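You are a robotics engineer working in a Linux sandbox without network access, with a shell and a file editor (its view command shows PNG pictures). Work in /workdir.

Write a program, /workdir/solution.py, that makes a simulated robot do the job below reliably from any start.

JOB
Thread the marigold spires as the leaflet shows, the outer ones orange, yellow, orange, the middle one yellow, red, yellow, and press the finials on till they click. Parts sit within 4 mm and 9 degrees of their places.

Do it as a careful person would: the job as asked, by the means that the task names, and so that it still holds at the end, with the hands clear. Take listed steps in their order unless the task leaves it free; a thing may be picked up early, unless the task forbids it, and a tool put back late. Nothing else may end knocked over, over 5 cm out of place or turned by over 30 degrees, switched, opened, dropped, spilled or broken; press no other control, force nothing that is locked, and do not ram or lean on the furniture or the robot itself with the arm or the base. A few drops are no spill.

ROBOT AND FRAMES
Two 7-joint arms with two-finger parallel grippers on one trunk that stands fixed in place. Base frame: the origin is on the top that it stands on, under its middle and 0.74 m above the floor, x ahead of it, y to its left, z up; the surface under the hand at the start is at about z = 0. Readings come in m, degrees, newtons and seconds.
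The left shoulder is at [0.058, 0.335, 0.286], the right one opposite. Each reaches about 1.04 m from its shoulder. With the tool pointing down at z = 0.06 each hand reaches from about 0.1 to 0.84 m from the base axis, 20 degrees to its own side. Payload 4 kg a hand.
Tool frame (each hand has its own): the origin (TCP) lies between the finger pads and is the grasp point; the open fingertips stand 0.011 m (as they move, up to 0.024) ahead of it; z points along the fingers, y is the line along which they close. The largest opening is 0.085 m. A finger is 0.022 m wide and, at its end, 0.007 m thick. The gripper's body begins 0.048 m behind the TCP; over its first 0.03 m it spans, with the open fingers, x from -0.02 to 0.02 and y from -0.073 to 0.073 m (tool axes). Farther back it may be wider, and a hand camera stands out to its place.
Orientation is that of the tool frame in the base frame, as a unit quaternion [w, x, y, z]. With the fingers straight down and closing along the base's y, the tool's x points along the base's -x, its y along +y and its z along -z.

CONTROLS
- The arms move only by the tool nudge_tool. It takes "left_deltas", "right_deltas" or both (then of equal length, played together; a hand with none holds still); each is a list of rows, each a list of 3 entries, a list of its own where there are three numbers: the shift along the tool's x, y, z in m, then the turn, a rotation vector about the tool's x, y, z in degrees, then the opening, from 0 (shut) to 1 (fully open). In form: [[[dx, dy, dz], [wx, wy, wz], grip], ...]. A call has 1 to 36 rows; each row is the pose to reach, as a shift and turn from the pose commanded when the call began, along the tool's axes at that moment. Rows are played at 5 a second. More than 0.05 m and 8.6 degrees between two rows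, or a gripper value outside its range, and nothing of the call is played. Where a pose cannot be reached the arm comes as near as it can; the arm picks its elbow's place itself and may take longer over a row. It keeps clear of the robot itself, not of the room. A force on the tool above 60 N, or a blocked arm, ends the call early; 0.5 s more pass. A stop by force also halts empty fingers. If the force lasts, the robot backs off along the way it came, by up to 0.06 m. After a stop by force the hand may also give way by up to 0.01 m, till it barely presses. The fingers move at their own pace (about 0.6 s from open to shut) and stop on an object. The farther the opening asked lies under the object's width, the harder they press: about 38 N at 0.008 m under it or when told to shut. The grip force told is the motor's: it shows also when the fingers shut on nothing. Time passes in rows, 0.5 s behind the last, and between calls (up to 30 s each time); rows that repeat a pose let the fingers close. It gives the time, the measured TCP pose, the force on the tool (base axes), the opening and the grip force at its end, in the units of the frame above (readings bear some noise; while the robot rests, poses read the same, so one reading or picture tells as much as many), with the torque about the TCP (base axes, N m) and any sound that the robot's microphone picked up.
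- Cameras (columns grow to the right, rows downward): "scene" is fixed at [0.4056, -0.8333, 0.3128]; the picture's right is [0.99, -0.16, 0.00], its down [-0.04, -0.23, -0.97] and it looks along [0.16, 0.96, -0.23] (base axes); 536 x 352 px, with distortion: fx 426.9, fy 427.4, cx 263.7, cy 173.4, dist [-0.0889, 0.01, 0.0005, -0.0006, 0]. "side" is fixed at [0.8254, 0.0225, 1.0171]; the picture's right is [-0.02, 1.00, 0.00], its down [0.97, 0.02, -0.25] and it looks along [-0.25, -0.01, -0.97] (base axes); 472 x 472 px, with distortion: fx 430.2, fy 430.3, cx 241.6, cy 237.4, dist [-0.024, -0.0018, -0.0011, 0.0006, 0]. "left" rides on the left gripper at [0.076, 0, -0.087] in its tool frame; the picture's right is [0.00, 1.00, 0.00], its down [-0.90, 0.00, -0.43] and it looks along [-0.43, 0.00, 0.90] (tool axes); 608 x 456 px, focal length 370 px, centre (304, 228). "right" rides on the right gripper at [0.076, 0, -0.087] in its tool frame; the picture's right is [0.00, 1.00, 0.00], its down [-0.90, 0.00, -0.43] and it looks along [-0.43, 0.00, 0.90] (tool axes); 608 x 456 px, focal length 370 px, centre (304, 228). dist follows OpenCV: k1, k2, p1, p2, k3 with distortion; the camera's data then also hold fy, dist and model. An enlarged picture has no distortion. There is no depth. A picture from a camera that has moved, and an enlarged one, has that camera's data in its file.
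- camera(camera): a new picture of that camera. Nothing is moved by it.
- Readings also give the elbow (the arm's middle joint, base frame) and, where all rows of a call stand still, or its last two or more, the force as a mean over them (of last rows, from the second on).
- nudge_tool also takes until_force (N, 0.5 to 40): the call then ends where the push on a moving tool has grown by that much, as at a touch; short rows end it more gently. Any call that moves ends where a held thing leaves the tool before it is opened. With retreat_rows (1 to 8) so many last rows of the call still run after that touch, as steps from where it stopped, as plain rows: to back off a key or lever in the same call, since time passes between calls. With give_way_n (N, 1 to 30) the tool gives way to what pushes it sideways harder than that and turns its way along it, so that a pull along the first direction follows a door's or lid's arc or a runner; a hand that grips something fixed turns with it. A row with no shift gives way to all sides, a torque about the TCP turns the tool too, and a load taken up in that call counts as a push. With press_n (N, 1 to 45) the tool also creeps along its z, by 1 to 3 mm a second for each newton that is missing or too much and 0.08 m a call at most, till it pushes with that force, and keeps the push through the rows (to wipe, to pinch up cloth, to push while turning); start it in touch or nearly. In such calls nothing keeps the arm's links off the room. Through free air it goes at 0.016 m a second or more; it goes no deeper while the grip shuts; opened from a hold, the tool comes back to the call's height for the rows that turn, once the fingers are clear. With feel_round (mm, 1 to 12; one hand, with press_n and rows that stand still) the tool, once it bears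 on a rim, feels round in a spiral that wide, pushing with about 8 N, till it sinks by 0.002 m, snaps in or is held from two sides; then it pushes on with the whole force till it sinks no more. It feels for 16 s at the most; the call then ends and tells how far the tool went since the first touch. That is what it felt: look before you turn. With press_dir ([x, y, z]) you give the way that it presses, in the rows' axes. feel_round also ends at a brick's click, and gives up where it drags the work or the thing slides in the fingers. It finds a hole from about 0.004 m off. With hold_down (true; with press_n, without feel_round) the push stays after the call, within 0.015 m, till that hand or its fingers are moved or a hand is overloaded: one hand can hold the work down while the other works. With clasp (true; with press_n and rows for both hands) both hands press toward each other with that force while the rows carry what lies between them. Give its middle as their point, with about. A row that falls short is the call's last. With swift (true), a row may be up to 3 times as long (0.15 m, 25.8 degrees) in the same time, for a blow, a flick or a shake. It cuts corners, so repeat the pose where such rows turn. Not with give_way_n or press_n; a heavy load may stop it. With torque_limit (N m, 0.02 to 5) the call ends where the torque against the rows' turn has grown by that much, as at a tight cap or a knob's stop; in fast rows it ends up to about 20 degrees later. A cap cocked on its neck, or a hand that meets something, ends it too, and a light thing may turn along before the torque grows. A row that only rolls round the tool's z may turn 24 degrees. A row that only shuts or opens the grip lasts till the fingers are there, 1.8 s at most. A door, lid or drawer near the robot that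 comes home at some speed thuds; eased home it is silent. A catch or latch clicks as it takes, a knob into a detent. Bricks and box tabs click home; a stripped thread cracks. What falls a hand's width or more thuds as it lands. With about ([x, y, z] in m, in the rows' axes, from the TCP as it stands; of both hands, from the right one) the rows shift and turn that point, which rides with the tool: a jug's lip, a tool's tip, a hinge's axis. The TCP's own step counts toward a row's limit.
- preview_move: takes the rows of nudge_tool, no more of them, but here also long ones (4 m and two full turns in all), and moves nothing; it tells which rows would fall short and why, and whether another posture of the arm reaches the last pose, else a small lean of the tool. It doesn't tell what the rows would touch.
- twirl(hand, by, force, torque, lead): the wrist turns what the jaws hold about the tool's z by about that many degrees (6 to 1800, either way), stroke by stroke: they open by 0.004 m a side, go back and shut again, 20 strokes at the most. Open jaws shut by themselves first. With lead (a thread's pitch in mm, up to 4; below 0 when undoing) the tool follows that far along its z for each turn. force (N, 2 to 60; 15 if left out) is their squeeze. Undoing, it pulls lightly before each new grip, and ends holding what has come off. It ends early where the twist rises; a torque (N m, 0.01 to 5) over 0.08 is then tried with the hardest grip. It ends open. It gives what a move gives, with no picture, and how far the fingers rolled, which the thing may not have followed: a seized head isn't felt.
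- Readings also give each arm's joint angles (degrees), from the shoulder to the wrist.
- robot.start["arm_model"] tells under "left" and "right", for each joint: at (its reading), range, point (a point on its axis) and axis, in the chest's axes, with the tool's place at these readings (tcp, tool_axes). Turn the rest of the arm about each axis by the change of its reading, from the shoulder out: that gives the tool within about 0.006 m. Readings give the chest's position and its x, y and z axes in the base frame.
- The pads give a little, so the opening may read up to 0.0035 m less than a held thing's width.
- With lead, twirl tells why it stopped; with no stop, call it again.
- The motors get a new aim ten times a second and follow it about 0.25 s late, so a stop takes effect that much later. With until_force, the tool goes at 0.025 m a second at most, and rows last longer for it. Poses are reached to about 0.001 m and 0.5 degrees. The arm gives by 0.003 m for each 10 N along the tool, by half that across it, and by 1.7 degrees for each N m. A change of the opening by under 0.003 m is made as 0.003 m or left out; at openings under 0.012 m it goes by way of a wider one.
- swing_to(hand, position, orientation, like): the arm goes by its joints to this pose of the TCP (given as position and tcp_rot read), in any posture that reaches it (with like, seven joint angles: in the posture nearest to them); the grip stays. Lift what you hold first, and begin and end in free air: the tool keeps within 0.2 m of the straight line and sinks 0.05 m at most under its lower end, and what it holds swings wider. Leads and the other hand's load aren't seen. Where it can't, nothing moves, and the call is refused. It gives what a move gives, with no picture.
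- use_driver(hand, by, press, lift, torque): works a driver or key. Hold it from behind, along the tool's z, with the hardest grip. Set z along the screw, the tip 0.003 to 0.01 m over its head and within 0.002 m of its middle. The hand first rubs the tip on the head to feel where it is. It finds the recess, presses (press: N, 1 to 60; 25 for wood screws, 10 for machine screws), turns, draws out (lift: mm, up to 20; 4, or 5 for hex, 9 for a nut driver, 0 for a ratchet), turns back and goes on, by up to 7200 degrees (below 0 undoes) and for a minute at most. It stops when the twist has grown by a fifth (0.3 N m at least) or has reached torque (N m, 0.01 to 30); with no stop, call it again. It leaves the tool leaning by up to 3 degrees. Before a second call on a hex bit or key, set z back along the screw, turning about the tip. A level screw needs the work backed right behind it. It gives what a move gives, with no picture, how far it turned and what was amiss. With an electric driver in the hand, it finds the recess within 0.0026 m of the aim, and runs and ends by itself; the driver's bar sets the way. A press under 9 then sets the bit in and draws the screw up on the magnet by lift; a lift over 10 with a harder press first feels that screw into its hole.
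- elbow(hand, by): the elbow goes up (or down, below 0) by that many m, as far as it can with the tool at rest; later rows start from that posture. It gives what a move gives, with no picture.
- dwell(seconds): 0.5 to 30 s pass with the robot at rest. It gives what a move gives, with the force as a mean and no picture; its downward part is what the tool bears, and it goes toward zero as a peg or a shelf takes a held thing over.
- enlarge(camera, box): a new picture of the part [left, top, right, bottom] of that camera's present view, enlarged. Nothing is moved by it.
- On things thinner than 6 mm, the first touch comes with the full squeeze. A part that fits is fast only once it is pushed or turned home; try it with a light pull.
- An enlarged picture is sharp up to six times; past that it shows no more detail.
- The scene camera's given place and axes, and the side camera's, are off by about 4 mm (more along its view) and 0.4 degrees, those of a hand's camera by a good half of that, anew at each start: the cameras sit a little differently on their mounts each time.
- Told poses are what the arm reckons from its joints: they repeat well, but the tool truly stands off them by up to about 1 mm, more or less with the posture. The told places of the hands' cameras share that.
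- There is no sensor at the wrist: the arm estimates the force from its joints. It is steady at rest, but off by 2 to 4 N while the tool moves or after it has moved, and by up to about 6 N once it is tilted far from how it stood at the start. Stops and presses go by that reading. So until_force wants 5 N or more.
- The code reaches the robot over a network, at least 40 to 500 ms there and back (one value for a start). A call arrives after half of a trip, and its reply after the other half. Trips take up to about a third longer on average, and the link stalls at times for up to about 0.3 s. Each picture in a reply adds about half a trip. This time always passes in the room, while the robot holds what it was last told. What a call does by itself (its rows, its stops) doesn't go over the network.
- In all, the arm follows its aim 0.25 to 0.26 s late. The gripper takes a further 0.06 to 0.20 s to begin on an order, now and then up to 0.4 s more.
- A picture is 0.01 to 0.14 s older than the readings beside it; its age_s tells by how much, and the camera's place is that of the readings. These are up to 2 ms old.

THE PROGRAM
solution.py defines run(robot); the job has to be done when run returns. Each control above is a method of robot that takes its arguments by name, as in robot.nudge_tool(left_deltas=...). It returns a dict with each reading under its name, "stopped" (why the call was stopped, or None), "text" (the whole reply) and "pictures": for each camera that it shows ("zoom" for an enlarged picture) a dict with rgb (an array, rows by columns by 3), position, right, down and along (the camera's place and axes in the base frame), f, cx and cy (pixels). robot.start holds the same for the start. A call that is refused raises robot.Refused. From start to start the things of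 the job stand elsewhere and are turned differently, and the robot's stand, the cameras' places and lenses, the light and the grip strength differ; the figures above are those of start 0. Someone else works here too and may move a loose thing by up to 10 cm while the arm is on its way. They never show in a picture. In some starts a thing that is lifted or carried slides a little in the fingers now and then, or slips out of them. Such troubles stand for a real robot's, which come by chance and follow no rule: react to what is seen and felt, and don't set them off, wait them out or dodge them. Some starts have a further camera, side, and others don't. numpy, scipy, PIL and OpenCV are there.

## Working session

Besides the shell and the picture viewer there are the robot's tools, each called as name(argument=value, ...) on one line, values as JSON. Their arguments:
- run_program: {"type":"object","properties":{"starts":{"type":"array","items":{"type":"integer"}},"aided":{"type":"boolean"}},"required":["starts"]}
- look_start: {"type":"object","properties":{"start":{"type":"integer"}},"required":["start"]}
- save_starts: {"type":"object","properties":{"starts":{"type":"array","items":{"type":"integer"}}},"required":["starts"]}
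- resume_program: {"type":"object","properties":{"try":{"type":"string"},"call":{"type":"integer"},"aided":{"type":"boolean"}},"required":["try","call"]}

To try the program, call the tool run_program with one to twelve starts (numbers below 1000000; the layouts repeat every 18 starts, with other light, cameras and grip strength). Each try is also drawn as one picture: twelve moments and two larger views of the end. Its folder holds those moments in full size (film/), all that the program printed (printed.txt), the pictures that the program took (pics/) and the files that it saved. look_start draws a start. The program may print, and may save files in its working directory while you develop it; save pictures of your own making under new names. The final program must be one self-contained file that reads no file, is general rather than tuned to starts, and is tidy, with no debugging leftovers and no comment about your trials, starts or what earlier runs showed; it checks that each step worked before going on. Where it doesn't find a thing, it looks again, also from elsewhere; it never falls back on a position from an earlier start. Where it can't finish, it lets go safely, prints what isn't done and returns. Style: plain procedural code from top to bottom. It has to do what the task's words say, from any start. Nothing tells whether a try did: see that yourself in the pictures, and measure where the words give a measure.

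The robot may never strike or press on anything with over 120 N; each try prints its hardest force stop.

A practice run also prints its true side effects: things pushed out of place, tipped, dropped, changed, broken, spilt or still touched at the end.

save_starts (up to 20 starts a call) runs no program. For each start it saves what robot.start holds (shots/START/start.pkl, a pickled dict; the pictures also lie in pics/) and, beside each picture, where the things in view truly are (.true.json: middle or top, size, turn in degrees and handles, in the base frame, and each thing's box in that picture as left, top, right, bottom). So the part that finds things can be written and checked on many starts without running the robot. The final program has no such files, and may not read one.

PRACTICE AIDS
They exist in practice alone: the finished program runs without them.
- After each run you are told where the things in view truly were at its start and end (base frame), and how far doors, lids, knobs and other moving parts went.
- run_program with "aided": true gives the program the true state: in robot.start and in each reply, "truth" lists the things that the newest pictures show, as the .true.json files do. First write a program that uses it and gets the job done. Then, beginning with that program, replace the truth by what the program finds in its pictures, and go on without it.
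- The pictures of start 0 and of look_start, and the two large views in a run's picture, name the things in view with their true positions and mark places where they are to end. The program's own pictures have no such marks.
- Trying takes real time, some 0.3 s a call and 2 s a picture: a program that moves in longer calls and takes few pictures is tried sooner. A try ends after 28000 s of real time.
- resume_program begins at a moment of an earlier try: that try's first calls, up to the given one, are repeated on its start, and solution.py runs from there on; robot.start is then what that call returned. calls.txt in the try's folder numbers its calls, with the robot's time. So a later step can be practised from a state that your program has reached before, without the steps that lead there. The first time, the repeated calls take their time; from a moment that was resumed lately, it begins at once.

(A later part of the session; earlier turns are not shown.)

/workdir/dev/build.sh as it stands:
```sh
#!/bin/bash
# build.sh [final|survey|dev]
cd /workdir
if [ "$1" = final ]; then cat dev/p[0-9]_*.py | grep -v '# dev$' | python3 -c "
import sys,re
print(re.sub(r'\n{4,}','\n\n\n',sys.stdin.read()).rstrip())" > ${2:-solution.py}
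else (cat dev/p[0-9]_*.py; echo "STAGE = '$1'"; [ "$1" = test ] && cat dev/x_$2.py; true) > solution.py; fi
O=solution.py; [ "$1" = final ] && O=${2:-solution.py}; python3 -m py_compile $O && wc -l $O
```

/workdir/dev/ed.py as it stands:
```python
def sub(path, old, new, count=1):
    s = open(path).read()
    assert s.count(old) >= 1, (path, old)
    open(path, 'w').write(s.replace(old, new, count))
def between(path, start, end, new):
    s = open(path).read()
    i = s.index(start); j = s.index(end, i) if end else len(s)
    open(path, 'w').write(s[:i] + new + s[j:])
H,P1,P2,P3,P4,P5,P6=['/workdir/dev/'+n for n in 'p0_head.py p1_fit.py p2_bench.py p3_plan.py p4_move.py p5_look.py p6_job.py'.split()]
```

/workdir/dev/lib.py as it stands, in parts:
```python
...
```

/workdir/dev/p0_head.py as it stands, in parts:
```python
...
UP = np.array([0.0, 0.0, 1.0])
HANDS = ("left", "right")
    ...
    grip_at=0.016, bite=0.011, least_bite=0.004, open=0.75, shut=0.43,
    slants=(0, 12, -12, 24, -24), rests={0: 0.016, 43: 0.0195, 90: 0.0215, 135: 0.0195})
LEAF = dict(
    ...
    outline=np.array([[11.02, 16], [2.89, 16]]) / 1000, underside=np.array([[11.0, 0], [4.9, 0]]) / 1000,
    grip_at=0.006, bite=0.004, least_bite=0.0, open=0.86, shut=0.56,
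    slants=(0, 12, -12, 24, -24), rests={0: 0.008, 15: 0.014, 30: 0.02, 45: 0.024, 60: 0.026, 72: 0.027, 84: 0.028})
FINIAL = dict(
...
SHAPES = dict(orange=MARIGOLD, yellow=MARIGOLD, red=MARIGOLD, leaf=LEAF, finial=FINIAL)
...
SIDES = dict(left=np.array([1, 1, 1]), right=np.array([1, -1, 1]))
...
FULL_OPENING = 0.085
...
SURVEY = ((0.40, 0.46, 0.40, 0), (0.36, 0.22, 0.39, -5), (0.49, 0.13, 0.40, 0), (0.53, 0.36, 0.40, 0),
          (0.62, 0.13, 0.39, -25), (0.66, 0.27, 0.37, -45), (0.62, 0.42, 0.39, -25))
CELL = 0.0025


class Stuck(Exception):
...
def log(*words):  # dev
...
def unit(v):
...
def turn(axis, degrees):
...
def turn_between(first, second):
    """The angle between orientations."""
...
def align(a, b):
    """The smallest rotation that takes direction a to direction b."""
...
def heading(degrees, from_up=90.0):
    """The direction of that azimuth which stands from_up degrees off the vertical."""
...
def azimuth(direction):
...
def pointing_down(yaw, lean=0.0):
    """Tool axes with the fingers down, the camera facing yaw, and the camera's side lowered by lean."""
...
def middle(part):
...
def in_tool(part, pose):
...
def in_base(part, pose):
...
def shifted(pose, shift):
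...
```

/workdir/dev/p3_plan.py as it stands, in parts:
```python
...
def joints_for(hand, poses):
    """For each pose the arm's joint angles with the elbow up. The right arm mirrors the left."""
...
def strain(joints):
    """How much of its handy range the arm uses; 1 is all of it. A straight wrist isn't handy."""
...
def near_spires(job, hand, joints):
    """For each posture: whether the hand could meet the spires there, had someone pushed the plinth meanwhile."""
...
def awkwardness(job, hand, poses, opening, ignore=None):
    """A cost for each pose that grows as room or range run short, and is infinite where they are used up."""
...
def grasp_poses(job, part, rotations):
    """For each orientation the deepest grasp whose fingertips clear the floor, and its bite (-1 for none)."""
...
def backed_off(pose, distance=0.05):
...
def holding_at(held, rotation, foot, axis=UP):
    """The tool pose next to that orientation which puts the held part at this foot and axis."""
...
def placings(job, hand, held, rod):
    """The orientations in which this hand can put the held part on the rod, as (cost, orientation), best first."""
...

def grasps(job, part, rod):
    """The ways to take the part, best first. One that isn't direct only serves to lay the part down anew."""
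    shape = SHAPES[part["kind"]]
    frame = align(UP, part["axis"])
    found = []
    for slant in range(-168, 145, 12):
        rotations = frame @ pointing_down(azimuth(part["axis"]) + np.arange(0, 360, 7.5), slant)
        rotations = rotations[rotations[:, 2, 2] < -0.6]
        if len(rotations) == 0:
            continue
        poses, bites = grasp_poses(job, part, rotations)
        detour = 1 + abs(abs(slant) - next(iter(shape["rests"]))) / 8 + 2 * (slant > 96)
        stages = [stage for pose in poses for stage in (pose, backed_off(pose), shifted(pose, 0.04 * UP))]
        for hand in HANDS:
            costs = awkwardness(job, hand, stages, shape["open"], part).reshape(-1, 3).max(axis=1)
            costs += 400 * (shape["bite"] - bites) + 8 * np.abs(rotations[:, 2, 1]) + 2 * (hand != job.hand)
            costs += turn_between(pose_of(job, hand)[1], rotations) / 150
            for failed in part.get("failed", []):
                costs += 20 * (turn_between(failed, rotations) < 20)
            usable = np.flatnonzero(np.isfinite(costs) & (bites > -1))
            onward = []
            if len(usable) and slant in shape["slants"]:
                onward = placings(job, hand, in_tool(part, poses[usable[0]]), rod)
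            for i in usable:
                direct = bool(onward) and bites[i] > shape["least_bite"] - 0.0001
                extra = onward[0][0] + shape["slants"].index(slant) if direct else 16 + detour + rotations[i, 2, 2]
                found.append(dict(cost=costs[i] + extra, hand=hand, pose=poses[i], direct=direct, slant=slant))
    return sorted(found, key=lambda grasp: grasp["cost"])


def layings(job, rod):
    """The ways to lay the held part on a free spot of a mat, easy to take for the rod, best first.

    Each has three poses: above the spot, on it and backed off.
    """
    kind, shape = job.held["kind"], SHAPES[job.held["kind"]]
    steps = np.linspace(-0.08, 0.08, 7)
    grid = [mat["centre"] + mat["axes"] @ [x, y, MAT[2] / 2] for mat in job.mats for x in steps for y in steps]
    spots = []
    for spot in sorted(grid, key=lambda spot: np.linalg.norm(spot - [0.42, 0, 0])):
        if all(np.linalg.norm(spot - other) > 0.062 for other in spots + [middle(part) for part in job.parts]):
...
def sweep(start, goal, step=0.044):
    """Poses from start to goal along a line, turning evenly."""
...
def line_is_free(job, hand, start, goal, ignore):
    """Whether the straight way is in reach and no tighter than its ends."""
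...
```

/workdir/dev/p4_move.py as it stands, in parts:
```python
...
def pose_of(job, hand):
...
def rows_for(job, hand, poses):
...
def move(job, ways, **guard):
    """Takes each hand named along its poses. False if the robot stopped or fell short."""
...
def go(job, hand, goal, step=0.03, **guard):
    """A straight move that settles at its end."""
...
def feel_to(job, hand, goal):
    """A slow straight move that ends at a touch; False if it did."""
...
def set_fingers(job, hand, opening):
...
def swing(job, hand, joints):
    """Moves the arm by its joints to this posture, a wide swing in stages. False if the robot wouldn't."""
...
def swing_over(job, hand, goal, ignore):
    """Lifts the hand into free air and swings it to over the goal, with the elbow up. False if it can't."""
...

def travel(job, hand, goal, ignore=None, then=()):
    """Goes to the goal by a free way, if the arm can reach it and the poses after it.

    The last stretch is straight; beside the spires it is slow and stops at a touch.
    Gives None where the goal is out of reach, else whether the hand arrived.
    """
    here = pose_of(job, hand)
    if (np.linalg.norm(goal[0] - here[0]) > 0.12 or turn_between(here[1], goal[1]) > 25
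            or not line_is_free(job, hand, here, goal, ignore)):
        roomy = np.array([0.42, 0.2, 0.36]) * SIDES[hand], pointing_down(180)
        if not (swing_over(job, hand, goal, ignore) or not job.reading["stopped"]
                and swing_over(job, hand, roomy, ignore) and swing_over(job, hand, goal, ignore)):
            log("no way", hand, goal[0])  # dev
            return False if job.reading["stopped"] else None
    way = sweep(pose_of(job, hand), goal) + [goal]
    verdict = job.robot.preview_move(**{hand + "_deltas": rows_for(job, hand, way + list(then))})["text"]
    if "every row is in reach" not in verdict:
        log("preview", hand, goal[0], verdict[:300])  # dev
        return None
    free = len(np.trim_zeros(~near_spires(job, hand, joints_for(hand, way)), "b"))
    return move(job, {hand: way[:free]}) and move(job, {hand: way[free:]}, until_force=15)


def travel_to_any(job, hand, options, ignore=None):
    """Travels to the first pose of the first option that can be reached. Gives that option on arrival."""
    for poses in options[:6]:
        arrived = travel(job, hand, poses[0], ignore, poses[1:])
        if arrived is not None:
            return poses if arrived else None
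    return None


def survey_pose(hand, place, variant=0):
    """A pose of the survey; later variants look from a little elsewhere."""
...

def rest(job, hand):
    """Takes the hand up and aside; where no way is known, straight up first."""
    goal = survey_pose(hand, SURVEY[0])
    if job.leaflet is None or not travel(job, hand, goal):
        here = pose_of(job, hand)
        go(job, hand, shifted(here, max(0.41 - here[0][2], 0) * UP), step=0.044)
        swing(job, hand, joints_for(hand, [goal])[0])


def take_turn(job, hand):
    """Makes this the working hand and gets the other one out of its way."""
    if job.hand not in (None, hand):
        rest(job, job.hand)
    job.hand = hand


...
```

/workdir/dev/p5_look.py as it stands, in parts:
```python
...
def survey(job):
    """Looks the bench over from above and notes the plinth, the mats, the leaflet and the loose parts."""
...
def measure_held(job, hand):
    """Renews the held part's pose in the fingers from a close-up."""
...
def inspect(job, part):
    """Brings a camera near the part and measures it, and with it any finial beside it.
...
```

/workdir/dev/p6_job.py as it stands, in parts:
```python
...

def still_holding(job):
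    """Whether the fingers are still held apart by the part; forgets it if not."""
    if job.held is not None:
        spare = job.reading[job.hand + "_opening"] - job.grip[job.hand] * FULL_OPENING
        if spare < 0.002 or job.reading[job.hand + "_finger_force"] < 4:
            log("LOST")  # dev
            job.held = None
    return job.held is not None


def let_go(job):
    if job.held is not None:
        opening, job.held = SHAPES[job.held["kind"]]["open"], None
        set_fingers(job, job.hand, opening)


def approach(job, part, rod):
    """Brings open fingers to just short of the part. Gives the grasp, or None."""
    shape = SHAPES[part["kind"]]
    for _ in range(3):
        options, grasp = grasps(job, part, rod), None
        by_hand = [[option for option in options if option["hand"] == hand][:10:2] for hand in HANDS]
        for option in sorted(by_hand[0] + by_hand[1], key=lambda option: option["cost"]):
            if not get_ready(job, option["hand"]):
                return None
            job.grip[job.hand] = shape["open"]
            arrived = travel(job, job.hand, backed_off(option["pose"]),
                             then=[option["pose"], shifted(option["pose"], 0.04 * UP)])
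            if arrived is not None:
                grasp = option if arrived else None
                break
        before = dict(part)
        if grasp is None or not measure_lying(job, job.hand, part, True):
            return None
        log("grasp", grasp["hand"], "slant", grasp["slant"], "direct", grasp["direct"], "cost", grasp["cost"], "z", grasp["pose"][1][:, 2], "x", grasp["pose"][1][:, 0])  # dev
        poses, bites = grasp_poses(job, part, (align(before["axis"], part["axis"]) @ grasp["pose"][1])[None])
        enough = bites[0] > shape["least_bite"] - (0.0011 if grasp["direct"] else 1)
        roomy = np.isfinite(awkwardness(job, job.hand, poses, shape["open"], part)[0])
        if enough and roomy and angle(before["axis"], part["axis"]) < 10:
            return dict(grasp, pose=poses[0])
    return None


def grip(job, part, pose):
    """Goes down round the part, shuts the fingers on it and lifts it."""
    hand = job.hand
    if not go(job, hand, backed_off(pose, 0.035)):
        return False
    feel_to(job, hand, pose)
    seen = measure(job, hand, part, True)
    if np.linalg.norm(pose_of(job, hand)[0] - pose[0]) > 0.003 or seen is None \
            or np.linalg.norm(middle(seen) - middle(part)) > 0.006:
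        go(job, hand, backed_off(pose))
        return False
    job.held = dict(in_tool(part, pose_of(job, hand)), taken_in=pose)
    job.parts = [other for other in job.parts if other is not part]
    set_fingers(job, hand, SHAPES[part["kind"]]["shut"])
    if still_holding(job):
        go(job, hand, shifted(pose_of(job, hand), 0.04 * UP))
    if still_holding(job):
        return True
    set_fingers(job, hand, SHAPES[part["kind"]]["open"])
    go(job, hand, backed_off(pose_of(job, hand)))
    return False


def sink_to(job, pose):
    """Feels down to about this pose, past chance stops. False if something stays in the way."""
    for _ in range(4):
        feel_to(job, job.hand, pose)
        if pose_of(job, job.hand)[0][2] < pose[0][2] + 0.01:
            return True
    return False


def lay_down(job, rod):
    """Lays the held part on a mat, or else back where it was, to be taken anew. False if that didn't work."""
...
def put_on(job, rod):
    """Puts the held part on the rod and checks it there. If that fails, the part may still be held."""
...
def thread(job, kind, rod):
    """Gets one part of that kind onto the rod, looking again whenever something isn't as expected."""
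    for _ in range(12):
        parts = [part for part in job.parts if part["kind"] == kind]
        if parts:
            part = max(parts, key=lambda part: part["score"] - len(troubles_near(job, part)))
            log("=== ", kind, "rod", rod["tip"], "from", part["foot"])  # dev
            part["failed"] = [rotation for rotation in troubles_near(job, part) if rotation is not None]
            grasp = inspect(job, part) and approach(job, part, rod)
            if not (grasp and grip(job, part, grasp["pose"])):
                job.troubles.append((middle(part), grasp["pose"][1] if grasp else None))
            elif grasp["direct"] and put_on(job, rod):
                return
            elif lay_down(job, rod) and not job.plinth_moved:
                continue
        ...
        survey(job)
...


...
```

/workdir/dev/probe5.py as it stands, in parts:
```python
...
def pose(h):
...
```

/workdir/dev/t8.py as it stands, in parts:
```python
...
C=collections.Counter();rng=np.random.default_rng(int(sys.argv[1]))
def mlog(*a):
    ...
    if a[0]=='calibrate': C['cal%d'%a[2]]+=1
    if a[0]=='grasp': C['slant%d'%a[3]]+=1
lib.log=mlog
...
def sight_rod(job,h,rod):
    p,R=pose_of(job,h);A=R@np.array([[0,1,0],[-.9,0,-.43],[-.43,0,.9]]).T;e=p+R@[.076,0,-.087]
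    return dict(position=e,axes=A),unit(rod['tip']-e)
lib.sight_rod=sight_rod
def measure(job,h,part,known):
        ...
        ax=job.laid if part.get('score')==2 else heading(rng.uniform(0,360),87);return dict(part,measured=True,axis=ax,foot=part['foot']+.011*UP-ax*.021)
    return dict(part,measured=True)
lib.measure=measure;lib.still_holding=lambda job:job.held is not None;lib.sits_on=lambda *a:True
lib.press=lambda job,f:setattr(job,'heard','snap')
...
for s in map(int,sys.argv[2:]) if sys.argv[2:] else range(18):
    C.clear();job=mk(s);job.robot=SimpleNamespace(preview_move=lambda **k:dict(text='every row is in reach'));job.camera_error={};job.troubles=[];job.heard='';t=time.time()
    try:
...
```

```bash
cd /workdir; cat > dev/e55.py <<'E'
from ed import *
sub(H,'grip_at=0.006, bite=0.004, least_bite=0.0, open=0.86, shut=0.56,\n    slants=(0, 12, -12, 24, -24), rests={0: 0.008, 15: 0.014, 30: 0.02, 45: 0.024, 60: 0.026, 72: 0.027, 84: 0.028})',
      'grip_at=0.006, bite=0.007, least_bite=0.0, open=0.86, shut=0.56,\n    slants=(0, 12, -12, 24, -24), rests={0: 0.008, 15: 0.014, 30: 0.02, 45: 0.024})')
sub(H,'rests={0: 0.016, 43: 0.0195, 90: 0.0215, 135: 0.0195})','rests={0: 0.016, 43: 0.0195, 90: 0.0215})')
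sub(H,'CELL = 0.0025\n','CELL = 0.0025\nMEETING = np.array([0.48, 0.0, 0.38])\n')
between(P3,'def grasps(job','def layings','''def grasps(job, part, rod):
    """The ways to take the part, best first, each with what follows: the rod, the other hand or a mat."""
    shape = SHAPES[part["kind"]]
    frame = align(UP, part["axis"])
    found = []
    for slant in range(-168, 181, 12):
        rotations = frame @ pointing_down(azimuth(part["axis"]) + np.arange(0, 360, 7.5), slant)
        rotations = rotations[rotations[:, 2, 2] < -0.6]
        if len(rotations) == 0:
            continue
        poses, bites = grasp_poses(job, part, rotations)
        detour = 17 + abs(abs(slant) - next(iter(shape["rests"]))) / 8 + 2 * (slant > 96)
        stages = [stage for pose in poses for stage in (pose, backed_off(pose), shifted(pose, 0.04 * UP))]
        for hand in HANDS:
            costs = awkwardness(job, hand, stages, shape["open"], part).reshape(-1, 3).max(axis=1)
            costs += 400 * (shape["bite"] - bites) + 8 * np.abs(rotations[:, 2, 1]) + 2 * (hand != job.hand)
            costs += turn_between(pose_of(job, hand)[1], rotations) / 150
            for failed in part.get("failed", []):
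                costs += 20 * (turn_between(failed, rotations) < 20)
            usable = np.flatnonzero(np.isfinite(costs) & (bites > -1))
            onward = []
            if len(usable) and slant in shape["slants"]:
                onward = placings(job, hand, in_tool(part, poses[usable[0]]), rod)
            for i in usable:
                if onward and bites[i] > shape["least_bite"] - 0.0001:
                    then, extra = "rod", onward[0][0] + shape["slants"].index(slant)
                elif abs(slant) > 150 and part["kind"] != "finial":
                    then, extra = "hand", 12 + (180 - abs(slant)) / 8
                else:
                    then, extra = "mat", detour + rotations[i, 2, 2]
                found.append(dict(cost=costs[i] + extra, hand=hand, pose=poses[i], then=then))
                found[-1]["slant"] = slant  # dev
    return sorted(found, key=lambda grasp: grasp["cost"])


def meetings(job, giver, taker):
    """The best way for the hands to face each other, fingers crosswise: the giver's pose and the taker's axes."""
    opening, axis = SHAPES[job.held["kind"]]["open"], np.array([0, -1.0, 0]) * SIDES[giver]
    rotations = align(UP, axis) @ turn(UP, np.arange(0, 360, 15))
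    giving = [holding_at(job.held, rotation, MEETING, axis) for rotation in rotations]
    taking = [(MEETING + 0.05 * axis, rotation @ np.diag([-1.0, 1, -1])) for rotation in rotations]
    costs = [awkwardness(job, hand, poses, opening) + strain(joints_for(hand, poses))
             for hand, poses in ((giver, giving), (taker, taking))]
    i, j = min(((i, (i + quarter) % 24) for i in range(24) for quarter in (6, 18)),
               key=lambda pair: costs[0][pair[0]] + costs[1][pair[1]])
    return giving[i], taking[j][1]


''')
sub(P3,'def meetings(job','def meeting(job')
between(P4,'def travel(job','def travel_to_any','''def withdraw(job, hand, goal):
    """Swings the hand to a pose in free air; where no way is known, it goes straight up first."""
    if job.leaflet is not None and swing_over(job, hand, goal, None):
        return True
    log("withdraw straight up") if job.leaflet else None  # dev
    here = pose_of(job, hand)
    go(job, hand, shifted(here, max(0.41 - here[0][2], 0) * UP), step=0.044)
    return swing(job, hand, joints_for(hand, [goal])[0])


def travel(job, hand, goal, ignore=None, then=()):
    """Goes to the goal by a free way, if the arm can reach it and the poses after it.

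    The last stretch is straight; beside the spires it is slow and stops at a touch.
    Gives None where the goal is out of reach, else whether the hand arrived.
    """
    here = pose_of(job, hand)
    if (np.linalg.norm(goal[0] - here[0]) > 0.12 or turn_between(here[1], goal[1]) > 25
            or not line_is_free(job, hand, here, goal, ignore)):
        roomy = np.array([0.42, 0.2, 0.36]) * SIDES[hand], pointing_down(180)
        if not (swing_over(job, hand, goal, ignore) or not job.reading["stopped"]
                and withdraw(job, hand, roomy) and swing_over(job, hand, goal, ignore)):
            log("no way", hand, goal[0])  # dev
            return False if job.reading["stopped"] else None
    way = sweep(pose_of(job, hand), goal) + [goal]
    verdict = job.robot.preview_move(**{hand + "_deltas": rows_for(job, hand, way + list(then))})["text"]
    if "every row is in reach" not in verdict:
        log("preview", hand, goal[0], verdict[:300])  # dev
        return None
    free = len(np.trim_zeros(~near_spires(job, hand, joints_for(hand, way)), "b"))
    return move(job, {hand: way[:free]}) and move(job, {hand: way[free:]}, until_force=15)


''')
between(P4,'def rest(job','def take_turn','''def rest(job, hand):
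    """Takes the hand up and aside."""
    goal = survey_pose(hand, SURVEY[0])
    if np.linalg.norm(pose_of(job, hand)[0] - goal[0]) > 0.02 or turn_between(pose_of(job, hand)[1], goal[1]) > 5:
        withdraw(job, hand, goal)


''')
between(P6,'def still_holding','def let_go','''def pinching(job, hand):
    """Whether something holds the fingers apart."""
    spare = job.reading[hand + "_opening"] - job.grip[hand] * FULL_OPENING
    return spare > 0.002 and job.reading[hand + "_finger_force"] > 4


def still_holding(job):
    """Whether the part is still in the fingers; forgets it if not."""
    if job.held is not None and not pinching(job, job.hand):
        log("LOST")  # dev
        job.held = None
    return job.held is not None


''')
sub(P6,'''"direct", grasp["direct"], "cost"''','''"then", grasp["then"], "cost"''')
sub(P6,'''(0.0011 if grasp["direct"] else 1)''','''(0.0011 if grasp["then"] == "rod" else 1)''')
between(P6,'def grip(job','def sink_to','''def close_on(job, hand, part, pose):
    """Goes in round the part and shuts the fingers on it. If that fails, they open and draw back."""
    if not go(job, hand, backed_off(pose, 0.035)):
        return False
    feel_to(job, hand, pose)
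    seen = np.linalg.norm(pose_of(job, hand)[0] - pose[0]) < 0.003 and measure(job, hand, part, True)
    if seen and np.linalg.norm(middle(seen) - middle(part)) < 0.006:
        set_fingers(job, hand, SHAPES[part["kind"]]["shut"])
        if pinching(job, hand):
            return True
        set_fingers(job, hand, SHAPES[part["kind"]]["open"])
    go(job, hand, backed_off(pose))
    return False


def pick_up(job, part, pose):
    """Grips the part in this pose and lifts it."""
    hand = job.hand
    if not close_on(job, hand, part, pose):
        return False
    job.held = dict(in_tool(part, pose_of(job, hand)), taken_in=pose)
    job.parts = [other for other in job.parts if other is not part]
    go(job, hand, shifted(pose_of(job, hand), 0.04 * UP))
    if still_holding(job):
        return True
    set_fingers(job, hand, SHAPES[part["kind"]]["open"])
    go(job, hand, backed_off(pose_of(job, hand)))
    return False


def hand_over(job):
    """Passes a part that is held from below to the other hand, which takes it from above."""
    giver, taker = sorted(HANDS, key=lambda hand: hand != job.hand)
    giving, axes = meeting(job, giver, taker)
    job.grip[taker], passed = SHAPES[job.held["kind"]]["open"], False
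    if (travel(job, taker, backed_off((MEETING, axes), 0.14)) and travel(job, giver, giving)
            and go(job, taker, backed_off((MEETING, axes), 0.08)) and still_holding(job) and measure_held(job, giver)):
        part = measure(job, taker, in_base(job.held, pose_of(job, giver)), True)
        if part is not None:
            poses, _ = grasp_poses(job, part, (align(-axes[:, 2], part["axis"]) @ axes)[None])
            passed = close_on(job, taker, part, poses[0])
    if passed:
        let_go(job)
        job.hand, job.held = taker, in_tool(part, pose_of(job, taker))
        go(job, giver, backed_off(pose_of(job, giver), 0.12))
    rest(job, giver if passed else taker)
    log("handover", passed)  # dev
    return passed and still_holding(job)


''')
sub(P6,'''grip(job, part, grasp["pose"])):''','''pick_up(job, part, grasp["pose"])):''')
sub(P6,'''elif grasp["direct"] and put_on(job, rod):''','''elif (grasp["then"] == "rod" or grasp["then"] == "hand" and hand_over(job)) and put_on(job, rod):''')
E
cd dev; python3 e55.py; cat > x_flip.py <<'E'


def test(job):
    """Turns some parts over, then lets the job go on."""
    global measure
    rng = np.random.default_rng(int(job.parts[0]["foot"][0] * 1e4))
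    leaves = [p for p in job.parts if p["kind"] == "leaf"]
    flowers = [p for p in job.parts if p["kind"] in ("orange", "red", "yellow")]
    flowers = [flowers[i] for i in rng.permutation(len(flowers))]
    todo = [(leaves[0], {0: 0.012}), (flowers[0], {0: 0.016}), (flowers[1], {43: 0.0195})]
    for part, rests in todo:
        shape = SHAPES[part["kind"]]
        saved = dict(shape)
        grasp = inspect(job, part) and approach(job, part, job.rods[1])
        ok = grasp and pick_up(job, part, grasp["pose"])
        if ok:
            job.held.update(foot=job.held["foot"] + 2 * shape["grip_at"] * job.held["axis"], axis=-job.held["axis"])
            real, measure = measure, lambda job, hand, part, known: part
            ok = hand_over(job)
            measure = real
            shape.update(rests=rests)
            ok = lay_down(job, job.rods[1])
            shape.update(saved)
        job.robot.dwell(seconds=2)
        pic = job.robot.camera(camera="scene")
        log("FLIP", part["kind"], bool(ok), [(t["name"][:6], np.round(t["centre"], 3).tolist(), t["tilt"]) for t in pic["truth"] if abs(t["tilt"]) > 25 and "finial" not in t["name"]])
    survey(job)
    return True
E
cd ..; dev/build.sh test flip; cat dev/t7.py | head -30; cat dev/rep.py
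```

```text
1566 solution.py
from lib import *
import lib,pickle,time,copy
J=pickle.load(open('/workdir/dev/jobs.pkl','rb'))
def mk(s):
    job=SimpleNamespace(**copy.deepcopy(J[s]));job.reading={};note_plinth(job,job.plinth)
    for h in HANDS: setpose(job,h,survey_pose(h,SURVEY[0]))
    return job
def setpose(job,h,p):
    x,y,z,w=Rotation.from_matrix(p[1]).as_quat();job.reading[h+'_position']=p[0];job.reading[h+'_tcp_rot']=[w,x,y,z];job.reading[h+'_joint angles']=joints_for(h,[p])[0];job.reading['stopped']=None
if __name__=='__main__':
    job=mk(1);note_plinth(job,box(np.array([.4802,-.1212,.014]),turn(UP,66),PLINTH));job.hand='right'
    job.parts=[p for p in job.parts if p['kind']=='finial' and np.linalg.norm(p['foot'][:2]-[.6075,-.345])>.02]
    for r in job.rods: r['parts']=['leaf','orange','yellow','orange']
    part=dict(kind='finial',foot=np.array([0.592, -0.3481, 0.0219]),axis=unit(np.array([0.8707, 0.1255, -0.4755])),measured=True);job.parts.append(part)
    t=time.time();G=grasps(job,part,job.rods[0]);print(time.time()-t)
    for g in G[:12]: print(round(g['cost'],2),g['hand'],g['slant'],g['direct'],g['pose'][1][:,2])
    for slant in (60,72,84,96,108,120,132):
        R=align(UP,part['axis'])@pointing_down(azimuth(part['axis'])+np.arange(0,360,7.5),slant);R=R[(R[:,2,2]<-.6)&(abs(R[:,2,1])<.2)]
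        if not len(R): continue
        poses,b=grasp_poses(job,part,R);print(slant,b,[ (clearance(job,'right',[p,backed_off(p)],.42,part).round(3),arm_posture('right',[p,backed_off(p),shifted(p,.04*UP)])[0].round(2)) for p in poses])
    g=G[0];job.held=in_tool(part,g['pose']);job.parts.pop();t=time.time();Ls=layings(job,job.rods[0]);print(len(Ls),time.time()-t)
import sys,glob,re,numpy as np,collections
for d in sorted(glob.glob(f'/workdir/runs/{sys.argv[1]}_*'),key=lambda d:int(d.split('start')[1])):
    L=open(d+'/log.txt').read().split('\n');C=collections.Counter();E=collections.defaultdict(list);ag=collections.defaultdict(list);k=None
    for i,l in enumerate(L):
        for key in ('===','LOST','preview','no way','survey','layings','REFUSED','swing risk','stopped at depth','rod '):
            if l.startswith(key): C[key.strip()]+=1
        if l.startswith('grasp') and 'direct False' in l: C['indirect']+=1
        if l.startswith('move') and ('snap' in l or 'click' in l): C['snap']+=1
        if l.startswith('move') and 'thud' in l: C['thud']+=1
        m=re.match(r'measure (\w+) .* truth \(([\d.]+),',l)
        if m:
            k='mari' if m[1] in('orange','yellow','red') else m[1]
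            E[k].append(float(m[2]))
        m=re.match(r'   fit .* agree ([\d.]+)',l)
        if m: ag['a'].append(float(m[1]))
    print(d.split('/')[-1],dict(C),{k:'%.1f/%.1f'%(np.median(v),max(v)) for k,v in E.items()},'agree',np.sort(ag['a'])[:3],[l.split('] [')[1] for l in L if l.startswith('calibrate')])
```

```bash
cd /workdir/dev; sed -i "s/'direct False' in l/'then rod' not in l/; s/'stopped at depth','rod ')/'stopped at depth','rod ','withdraw','handover')/" rep.py
python3 - <<'E'
import re
s=open('t8.py').read()
s=s.replace("    return dict(position=e,axes=A),unit(rod['tip']-e)","    pic=dict(position=e,axes=A);d=unit(rod['tip']-e);l=unit(np.cross(d,UP));return [(pic,l),(pic,np.cross(d,l))]")
s=s.replace("lib.still_holding=lambda job:job.held is not None;","lib.pinching=lambda job,h:True;")
s=s.replace("if a[0]=='grasp': C['slant%d'%a[3]]+=1","if a[0]=='grasp': C['%s%d'%(a[5],a[3])]+=1\n    if a[0] in('handover','withdraw straight up'): C[str(a)]+=1")
s=s.replace("    return dict(part,measured=True)\n","    if not known and not part.get('measured') and part.get('score')!=2 and len(sys.argv[1])>2 and rng.random()<.3:\n        t=180 if part['kind']=='leaf' else rng.choice([43,90,113,135,180]);ax=heading(rng.uniform(0,360),t);hh=SHAPES[part['kind']]['height']/2\n        return dict(part,measured=True,axis=ax,foot=part['foot']+(hh if t==180 else .0215 if t in(90,113) else .0195)*UP-ax*hh)\n    return dict(part,measured=True)\n")
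s=s.replace("job.camera_error={};","job.camera_error={};job.lenses={h:dict(position=np.array([.076,0,-.087])) for h in HANDS};")
open('t8.py','w').write(s)
E
(timeout 550 python3 t8.py 100 0 1 2 3 4 5 6 7 8 > /tmp/a.txt 2>&1 &  timeout 550 python3 t8.py 101 9 10 11 12 13 14 15 16 17 > /tmp/b.txt 2>&1; wait); cat /tmp/a.txt /tmp/b.txt | cut -c1-420
```

```text
0 9s 0 {"('handover', True)": 2, 'cal10': 2, 'guard_m': 1.98, 'hand156': 1, 'hand180': 1, 'rod-12': 1, 'rod0': 6, 'rod12': 2, 'rod24': 1, 'rod48': 2, 'rod72': 1, 'rows': 959, 'swing': 74}
1 9s 0 {"('handover', True)": 2, 'cal10': 2, 'guard_m': 1.95, 'hand180': 2, 'rod0': 10, 'rod48': 1, 'rod60': 1, 'rod72': 1, 'rows': 943, 'swing': 71}
2 11s 0 {"('handover', True)": 2, 'cal10': 2, 'guard_m': 1.99, 'hand180': 2, 'layings': 1, 'mat-96': 1, 'rod0': 9, 'rod12': 1, 'rod48': 2, 'rod84': 1, 'rows': 989, 'swing': 69}
3 9s 0 {"('handover', True)": 1, 'cal10': 2, 'guard_m': 1.78, 'hand180': 1, 'rod0': 8, 'rod12': 2, 'rod24': 1, 'rod48': 3, 'rows': 917, 'swing': 64}
4 16s 0 {"('handover', True)": 1, "('withdraw straight up',)": 1, 'cal10': 2, 'guard_m': 2.8, 'hand-168': 1, 'layings': 2, 'mat84': 1, 'mat96': 1, 'rod-24': 1, 'rod0': 8, 'rod12': 2, 'rod60': 1, 'rod84': 2, 'rows': 1030, 'swing': 77}
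5 9s 0 {"('handover', True)": 3, 'cal10': 2, 'guard_m': 1.74, 'hand-156': 1, 'hand156': 1, 'hand180': 1, 'rod-12': 1, 'rod0': 7, 'rod12': 1, 'rod48': 2, 'rod60': 1, 'rows': 982, 'swing': 93}
6 9s 0 {"('handover', True)": 1, 'cal10': 2, 'guard_m': 2.03, 'hand-168': 1, 'rod0': 7, 'rod12': 3, 'rod24': 1, 'rod48': 1, 'rod60': 2, 'rows': 924, 'swing': 68}
7 11s 0 {"('handover', True)": 2, 'cal10': 2, 'guard_m': 1.85, 'hand-168': 1, 'hand180': 1, 'layings': 1, 'mat-72': 1, 'rod0': 7, 'rod12': 2, 'rod24': 1, 'rod48': 2, 'rod60': 1, 'rows': 989, 'swing': 71}
8 8s 0 {"('handover', True)": 2, 'cal10': 2, 'guard_m': 1.87, 'hand180': 2, 'rod0': 10, 'rod48': 2, 'rod60': 1, 'rows': 941, 'swing': 67}
9 9s 0 {"('handover', True)": 3, 'cal10': 2, 'guard_m': 1.83, 'hand168': 1, 'hand180': 2, 'rod-24': 1, 'rod0': 5, 'rod12': 2, 'rod24': 1, 'rod48': 1, 'rod60': 1, 'rod72': 1, 'rows': 980, 'swing': 88, 'swing risk': 2}
10 16s 0 {'cal10': 2, 'guard_m': 2.79, 'layings': 2, 'mat-36': 1, 'mat48': 1, 'no way': 2, 'rod0': 9, 'rod12': 2, 'rod24': 1, 'rod60': 1, 'rod72': 1, 'rod84': 1, 'rows': 998, 'swing': 67}
11 11s 0 {"('handover', True)": 2, 'cal10': 2, 'guard_m': 2.4, 'hand-156': 1, 'hand156': 1, 'layings': 1, 'mat48': 1, 'rod0': 6, 'rod12': 2, 'rod24': 2, 'rod60': 2, 'rod84': 1, 'rows': 1004, 'swing': 79}
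12 9s 0 {"('handover', True)": 4, 'cal10': 2, 'guard_m': 1.89, 'hand180': 4, 'rod-12': 1, 'rod0': 4, 'rod12': 2, 'rod24': 1, 'rod48': 1, 'rod84': 2, 'rows': 1007, 'swing': 87}
13 17s 0 {"('handover', True)": 3, 'cal10': 2, 'guard_m': 2.52, 'hand-156': 1, 'hand156': 1, 'hand168': 1, 'layings': 4, 'mat48': 2, 'rod0': 9, 'rod12': 2, 'rod48': 3, 'rows': 1173, 'swing': 96}
14 22s 0 {"('handover', True)": 1, 'cal10': 2, 'guard_m': 2.24, 'hand180': 1, 'layings': 6, 'mat-132': 1, 'mat-48': 1, 'mat132': 1, 'mat36': 1, 'mat72': 1, 'no way': 3, 'rod-12': 1, 'rod-24': 1, 'rod0': 5, 'rod12': 4, 'rod72': 2, 'rod84': 1, 'rows': 1207, 'swing': 87}
15 12s 0 {"('handover', True)": 2, 'cal10': 2, 'guard_m': 2.65, 'hand-168': 1, 'hand180': 1, 'layings': 1, 'mat60': 1, 'rod0': 10, 'rod48': 2, 'rod72': 1, 'rows': 1004, 'swing': 80}
16 8s 0 {"('handover', True)": 2, 'cal10': 2, 'guard_m': 1.83, 'hand-168': 1, 'hand180': 1, 'rod-24': 1, 'rod0': 7, 'rod12': 1, 'rod24': 1, 'rod48': 1, 'rod60': 1, 'rod84': 1, 'rows': 930, 'swing': 77}
17 12s 0 {"('handover', True)": 2, 'cal10': 2, 'guard_m': 2.03, 'hand180': 2, 'layings': 2, 'mat-36': 1, 'mat48': 1, 'rod0': 7, 'rod12': 2, 'rod24': 1, 'rod48': 2, 'rod60': 1, 'rows': 1044, 'swing': 76}
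```

run_program(starts=[0,13,28], aided=true)

```text
start 0: the program ran to its end; ended at 1290 s after 896 calls; force stops 0; side effects: none; picture: runs/020_start0/film.png
truly, at the start (base frame, m): teak plinth middle [0.487, 0.048, 0.075], turned 97.0 degrees; leaf ring middle [0.309, -0.185, 0.016], turned 81.0 degrees; leaf ring middle [0.478, -0.229, 0.016], turned -139.0 degrees; leaf ring middle [0.271, -0.092, 0.014], turned -61.0 degrees; orange silk marigold middle [0.725, 0.098, 0.024], turned 128.0 degrees; yellow silk marigold middle [0.851, 0.197, 0.024], turned 168.0 degrees; orange silk marigold middle [0.788, 0.147, 0.024], turned -152.0 degrees; yellow silk marigold middle [0.801, 0.26, 0.024], turned -112.0 degrees; red silk marigold middle [0.752, 0.323, 0.024], turned -72.0 degrees; yellow silk marigold middle [0.626, 0.224, 0.024], turned -32.0 degrees; orange silk marigold middle [0.676, 0.161, 0.024], turned 8.0 degrees; yellow silk marigold middle [0.689, 0.273, 0.024], turned 48.0 degrees; orange silk marigold middle [0.738, 0.21, 0.024], turned 88.0 degrees; brass finial middle [0.314, -0.289, 0.018], turned -161.0 degrees; brass finial middle [0.409, -0.254, 0.018], turned 133.0 degrees; brass finial middle [0.452, -0.156, 0.018], turned -109.0 degrees
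truly, at the end (base frame, m): teak plinth middle [0.487, 0.048, 0.075], turned 97.0 degrees; leaf ring middle [0.496, -0.036, 0.036], turned 81.0 degrees; leaf ring middle [0.487, 0.048, 0.036], turned 148.0 degrees; leaf ring middle [0.477, 0.133, 0.036], turned -63.0 degrees; orange silk marigold middle [0.497, -0.037, 0.06], turned 137.0 degrees; yellow silk marigold middle [0.497, -0.037, 0.092], turned 170.0 degrees; orange silk marigold middle [0.496, -0.037, 0.124], turned -150.0 degrees; yellow silk marigold middle [0.487, 0.049, 0.06], turned 179.0 degrees; red silk marigold middle [0.486, 0.048, 0.092], turned 134.0 degrees; yellow silk marigold middle [0.487, 0.049, 0.124], turned -47.0 degrees; orange silk marigold middle [0.477, 0.132, 0.06], turned 11.0 degrees; yellow silk marigold middle [0.477, 0.133, 0.092], turned 13.0 degrees; orange silk marigold middle [0.24, -0.214, 0.026], turned -29.0 degrees; brass finial middle [0.316, -0.294, 0.018], turned -160.0 degrees; brass finial middle [0.411, -0.257, 0.018], turned 135.0 degrees; brass finial middle [0.451, -0.158, 0.018], turned -108.0 degrees
Stopped: no part (orange) could be got onto its rod
Not done on rod 1: finial
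Not done on rod 2: finial
Not done on rod 3: orange, finial
end t=1290 surveys 3 troubles 1

start 13: the program ran to its end; ended at 1210 s after 812 calls; force stops 0; side effects: spire bloom4 on the floor; picture: runs/020_start13/film.png
truly, at the start (base frame, m): teak plinth middle [0.532, 0.1, 0.075], turned 95.0 degrees; leaf ring middle [0.252, -0.163, 0.016], turned -167.0 degrees; leaf ring middle [0.332, -0.268, 0.016], turned -132.0 degrees; leaf ring middle [0.314, 0.012, 0.016], turned -50.0 degrees; orange silk marigold middle [0.757, 0.17, 0.024], turned 135.0 degrees; yellow silk marigold middle [0.87, 0.283, 0.024], turned 175.0 degrees; orange silk marigold middle [0.813, 0.226, 0.024], turned -145.0 degrees; yellow silk marigold middle [0.813, 0.339, 0.024], turned -105.0 degrees; red silk marigold middle [0.767, 0.438, 0.024], turned 141.0 degrees; yellow silk marigold middle [0.643, 0.283, 0.024], turned -25.0 degrees; orange silk marigold middle [0.7, 0.226, 0.024], turned 15.0 degrees; yellow silk marigold middle [0.7, 0.339, 0.024], turned 55.0 degrees; orange silk marigold middle [0.757, 0.283, 0.024], turned 95.0 degrees; brass finial middle [0.383, -0.207, 0.019], turned 90.0 degrees; brass finial middle [0.41, -0.09, 0.018], turned -100.0 degrees; brass finial middle [0.497, -0.054, 0.01], turned -112.0 degrees
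truly, at the end (base frame, m): teak plinth middle [0.532, 0.1, 0.075], turned 95.0 degrees; leaf ring middle [0.523, 0.185, 0.036], turned 160.0 degrees; leaf ring middle [0.539, 0.015, 0.036], turned -159.0 degrees; leaf ring middle [0.532, 0.1, 0.036], turned 13.0 degrees; orange silk marigold middle [0.524, 0.184, 0.06], turned 132.0 degrees; yellow silk marigold middle [0.523, 0.184, 0.092], turned 20.0 degrees; orange silk marigold middle [0.813, 0.226, 0.024], turned -145.0 degrees; yellow silk marigold middle [0.468, -0.506, -0.724], turned 56.0 degrees; red silk marigold middle [0.531, 0.1, 0.092], turned 73.0 degrees; yellow silk marigold middle [0.531, 0.1, 0.06], turned -33.0 degrees; orange silk marigold middle [0.539, 0.016, 0.06], turned -2.0 degrees; yellow silk marigold middle [0.539, 0.014, 0.092], turned 38.0 degrees; orange silk marigold middle [0.539, 0.016, 0.124], turned 89.0 degrees; brass finial middle [0.383, -0.207, 0.019], turned 90.0 degrees; brass finial middle [0.41, -0.09, 0.018], turned -100.0 degrees; brass finial middle [0.497, -0.054, 0.01], turned -112.0 degrees
Stopped: no part (yellow) could be got onto its rod
Not done on rod 1: finial
Not done on rod 2: yellow, finial
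Not done on rod 3: orange, finial
end t=1209 surveys 14 troubles 0

start 28: the program ran to its end; ended at 994 s after 702 calls; force stops 0; side effects: none; picture: runs/020_start28/film.png
truly, at the start (base frame, m): teak plinth middle [0.553, 0.01, 0.075], turned -141.0 degrees; leaf ring middle [0.283, -0.259, 0.016], turned -170.0 degrees; leaf ring middle [0.221, -0.142, 0.014], turned 37.0 degrees; leaf ring middle [0.489, -0.224, 0.016], turned 130.0 degrees; orange silk marigold middle [0.733, 0.095, 0.024], turned 130.0 degrees; yellow silk marigold middle [0.854, 0.199, 0.024], turned 170.0 degrees; orange silk marigold middle [0.793, 0.147, 0.024], turned -150.0 degrees; yellow silk marigold middle [0.802, 0.259, 0.024], turned -110.0 degrees; red silk marigold middle [0.75, 0.32, 0.024], turned -70.0 degrees; yellow silk marigold middle [0.611, 0.204, 0.024], turned 145.0 degrees; orange silk marigold middle [0.681, 0.156, 0.024], turned 10.0 degrees; yellow silk marigold middle [0.69, 0.268, 0.024], turned 50.0 degrees; orange silk marigold middle [0.742, 0.207, 0.024], turned 90.0 degrees; brass finial middle [0.414, -0.363, 0.01], turned 145.0 degrees; brass finial middle [0.402, -0.192, 0.019], turned -63.0 degrees; brass finial middle [0.424, -0.148, 0.018], turned 172.0 degrees
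truly, at the end (base frame, m): teak plinth middle [0.554, 0.009, 0.075], turned -141.0 degrees; leaf ring middle [0.62, 0.063, 0.036], turned -139.0 degrees; leaf ring middle [0.554, 0.009, 0.036], turned 50.0 degrees; leaf ring middle [0.488, -0.044, 0.036], turned 80.0 degrees; orange silk marigold middle [0.397, -0.267, 0.024], turned 158.0 degrees; yellow silk marigold middle [0.854, 0.199, 0.024], turned 170.0 degrees; orange silk marigold middle [0.488, -0.044, 0.06], turned -165.0 degrees; yellow silk marigold middle [0.404, -0.403, 0.018], turned 4.0 degrees; red silk marigold middle [0.75, 0.32, 0.024], turned -70.0 degrees; yellow silk marigold middle [0.611, 0.204, 0.024], turned 145.0 degrees; orange silk marigold middle [0.681, 0.156, 0.024], turned 10.0 degrees; yellow silk marigold middle [0.554, 0.01, 0.06], turned 50.0 degrees; orange silk marigold middle [0.742, 0.207, 0.024], turned 90.0 degrees; brass finial middle [0.414, -0.363, 0.01], turned 145.0 degrees; brass finial middle [0.403, -0.192, 0.018], turned -63.0 degrees; brass finial middle [0.425, -0.149, 0.018], turned 172.0 degrees
Stopped: no part (orange) could be got onto its rod
Not done on rod 1: yellow, orange, finial
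Not done on rod 2: red, yellow, finial
Not done on rod 3: orange, yellow, orange, finial
end t=994 surveys 4 troubles 2
```

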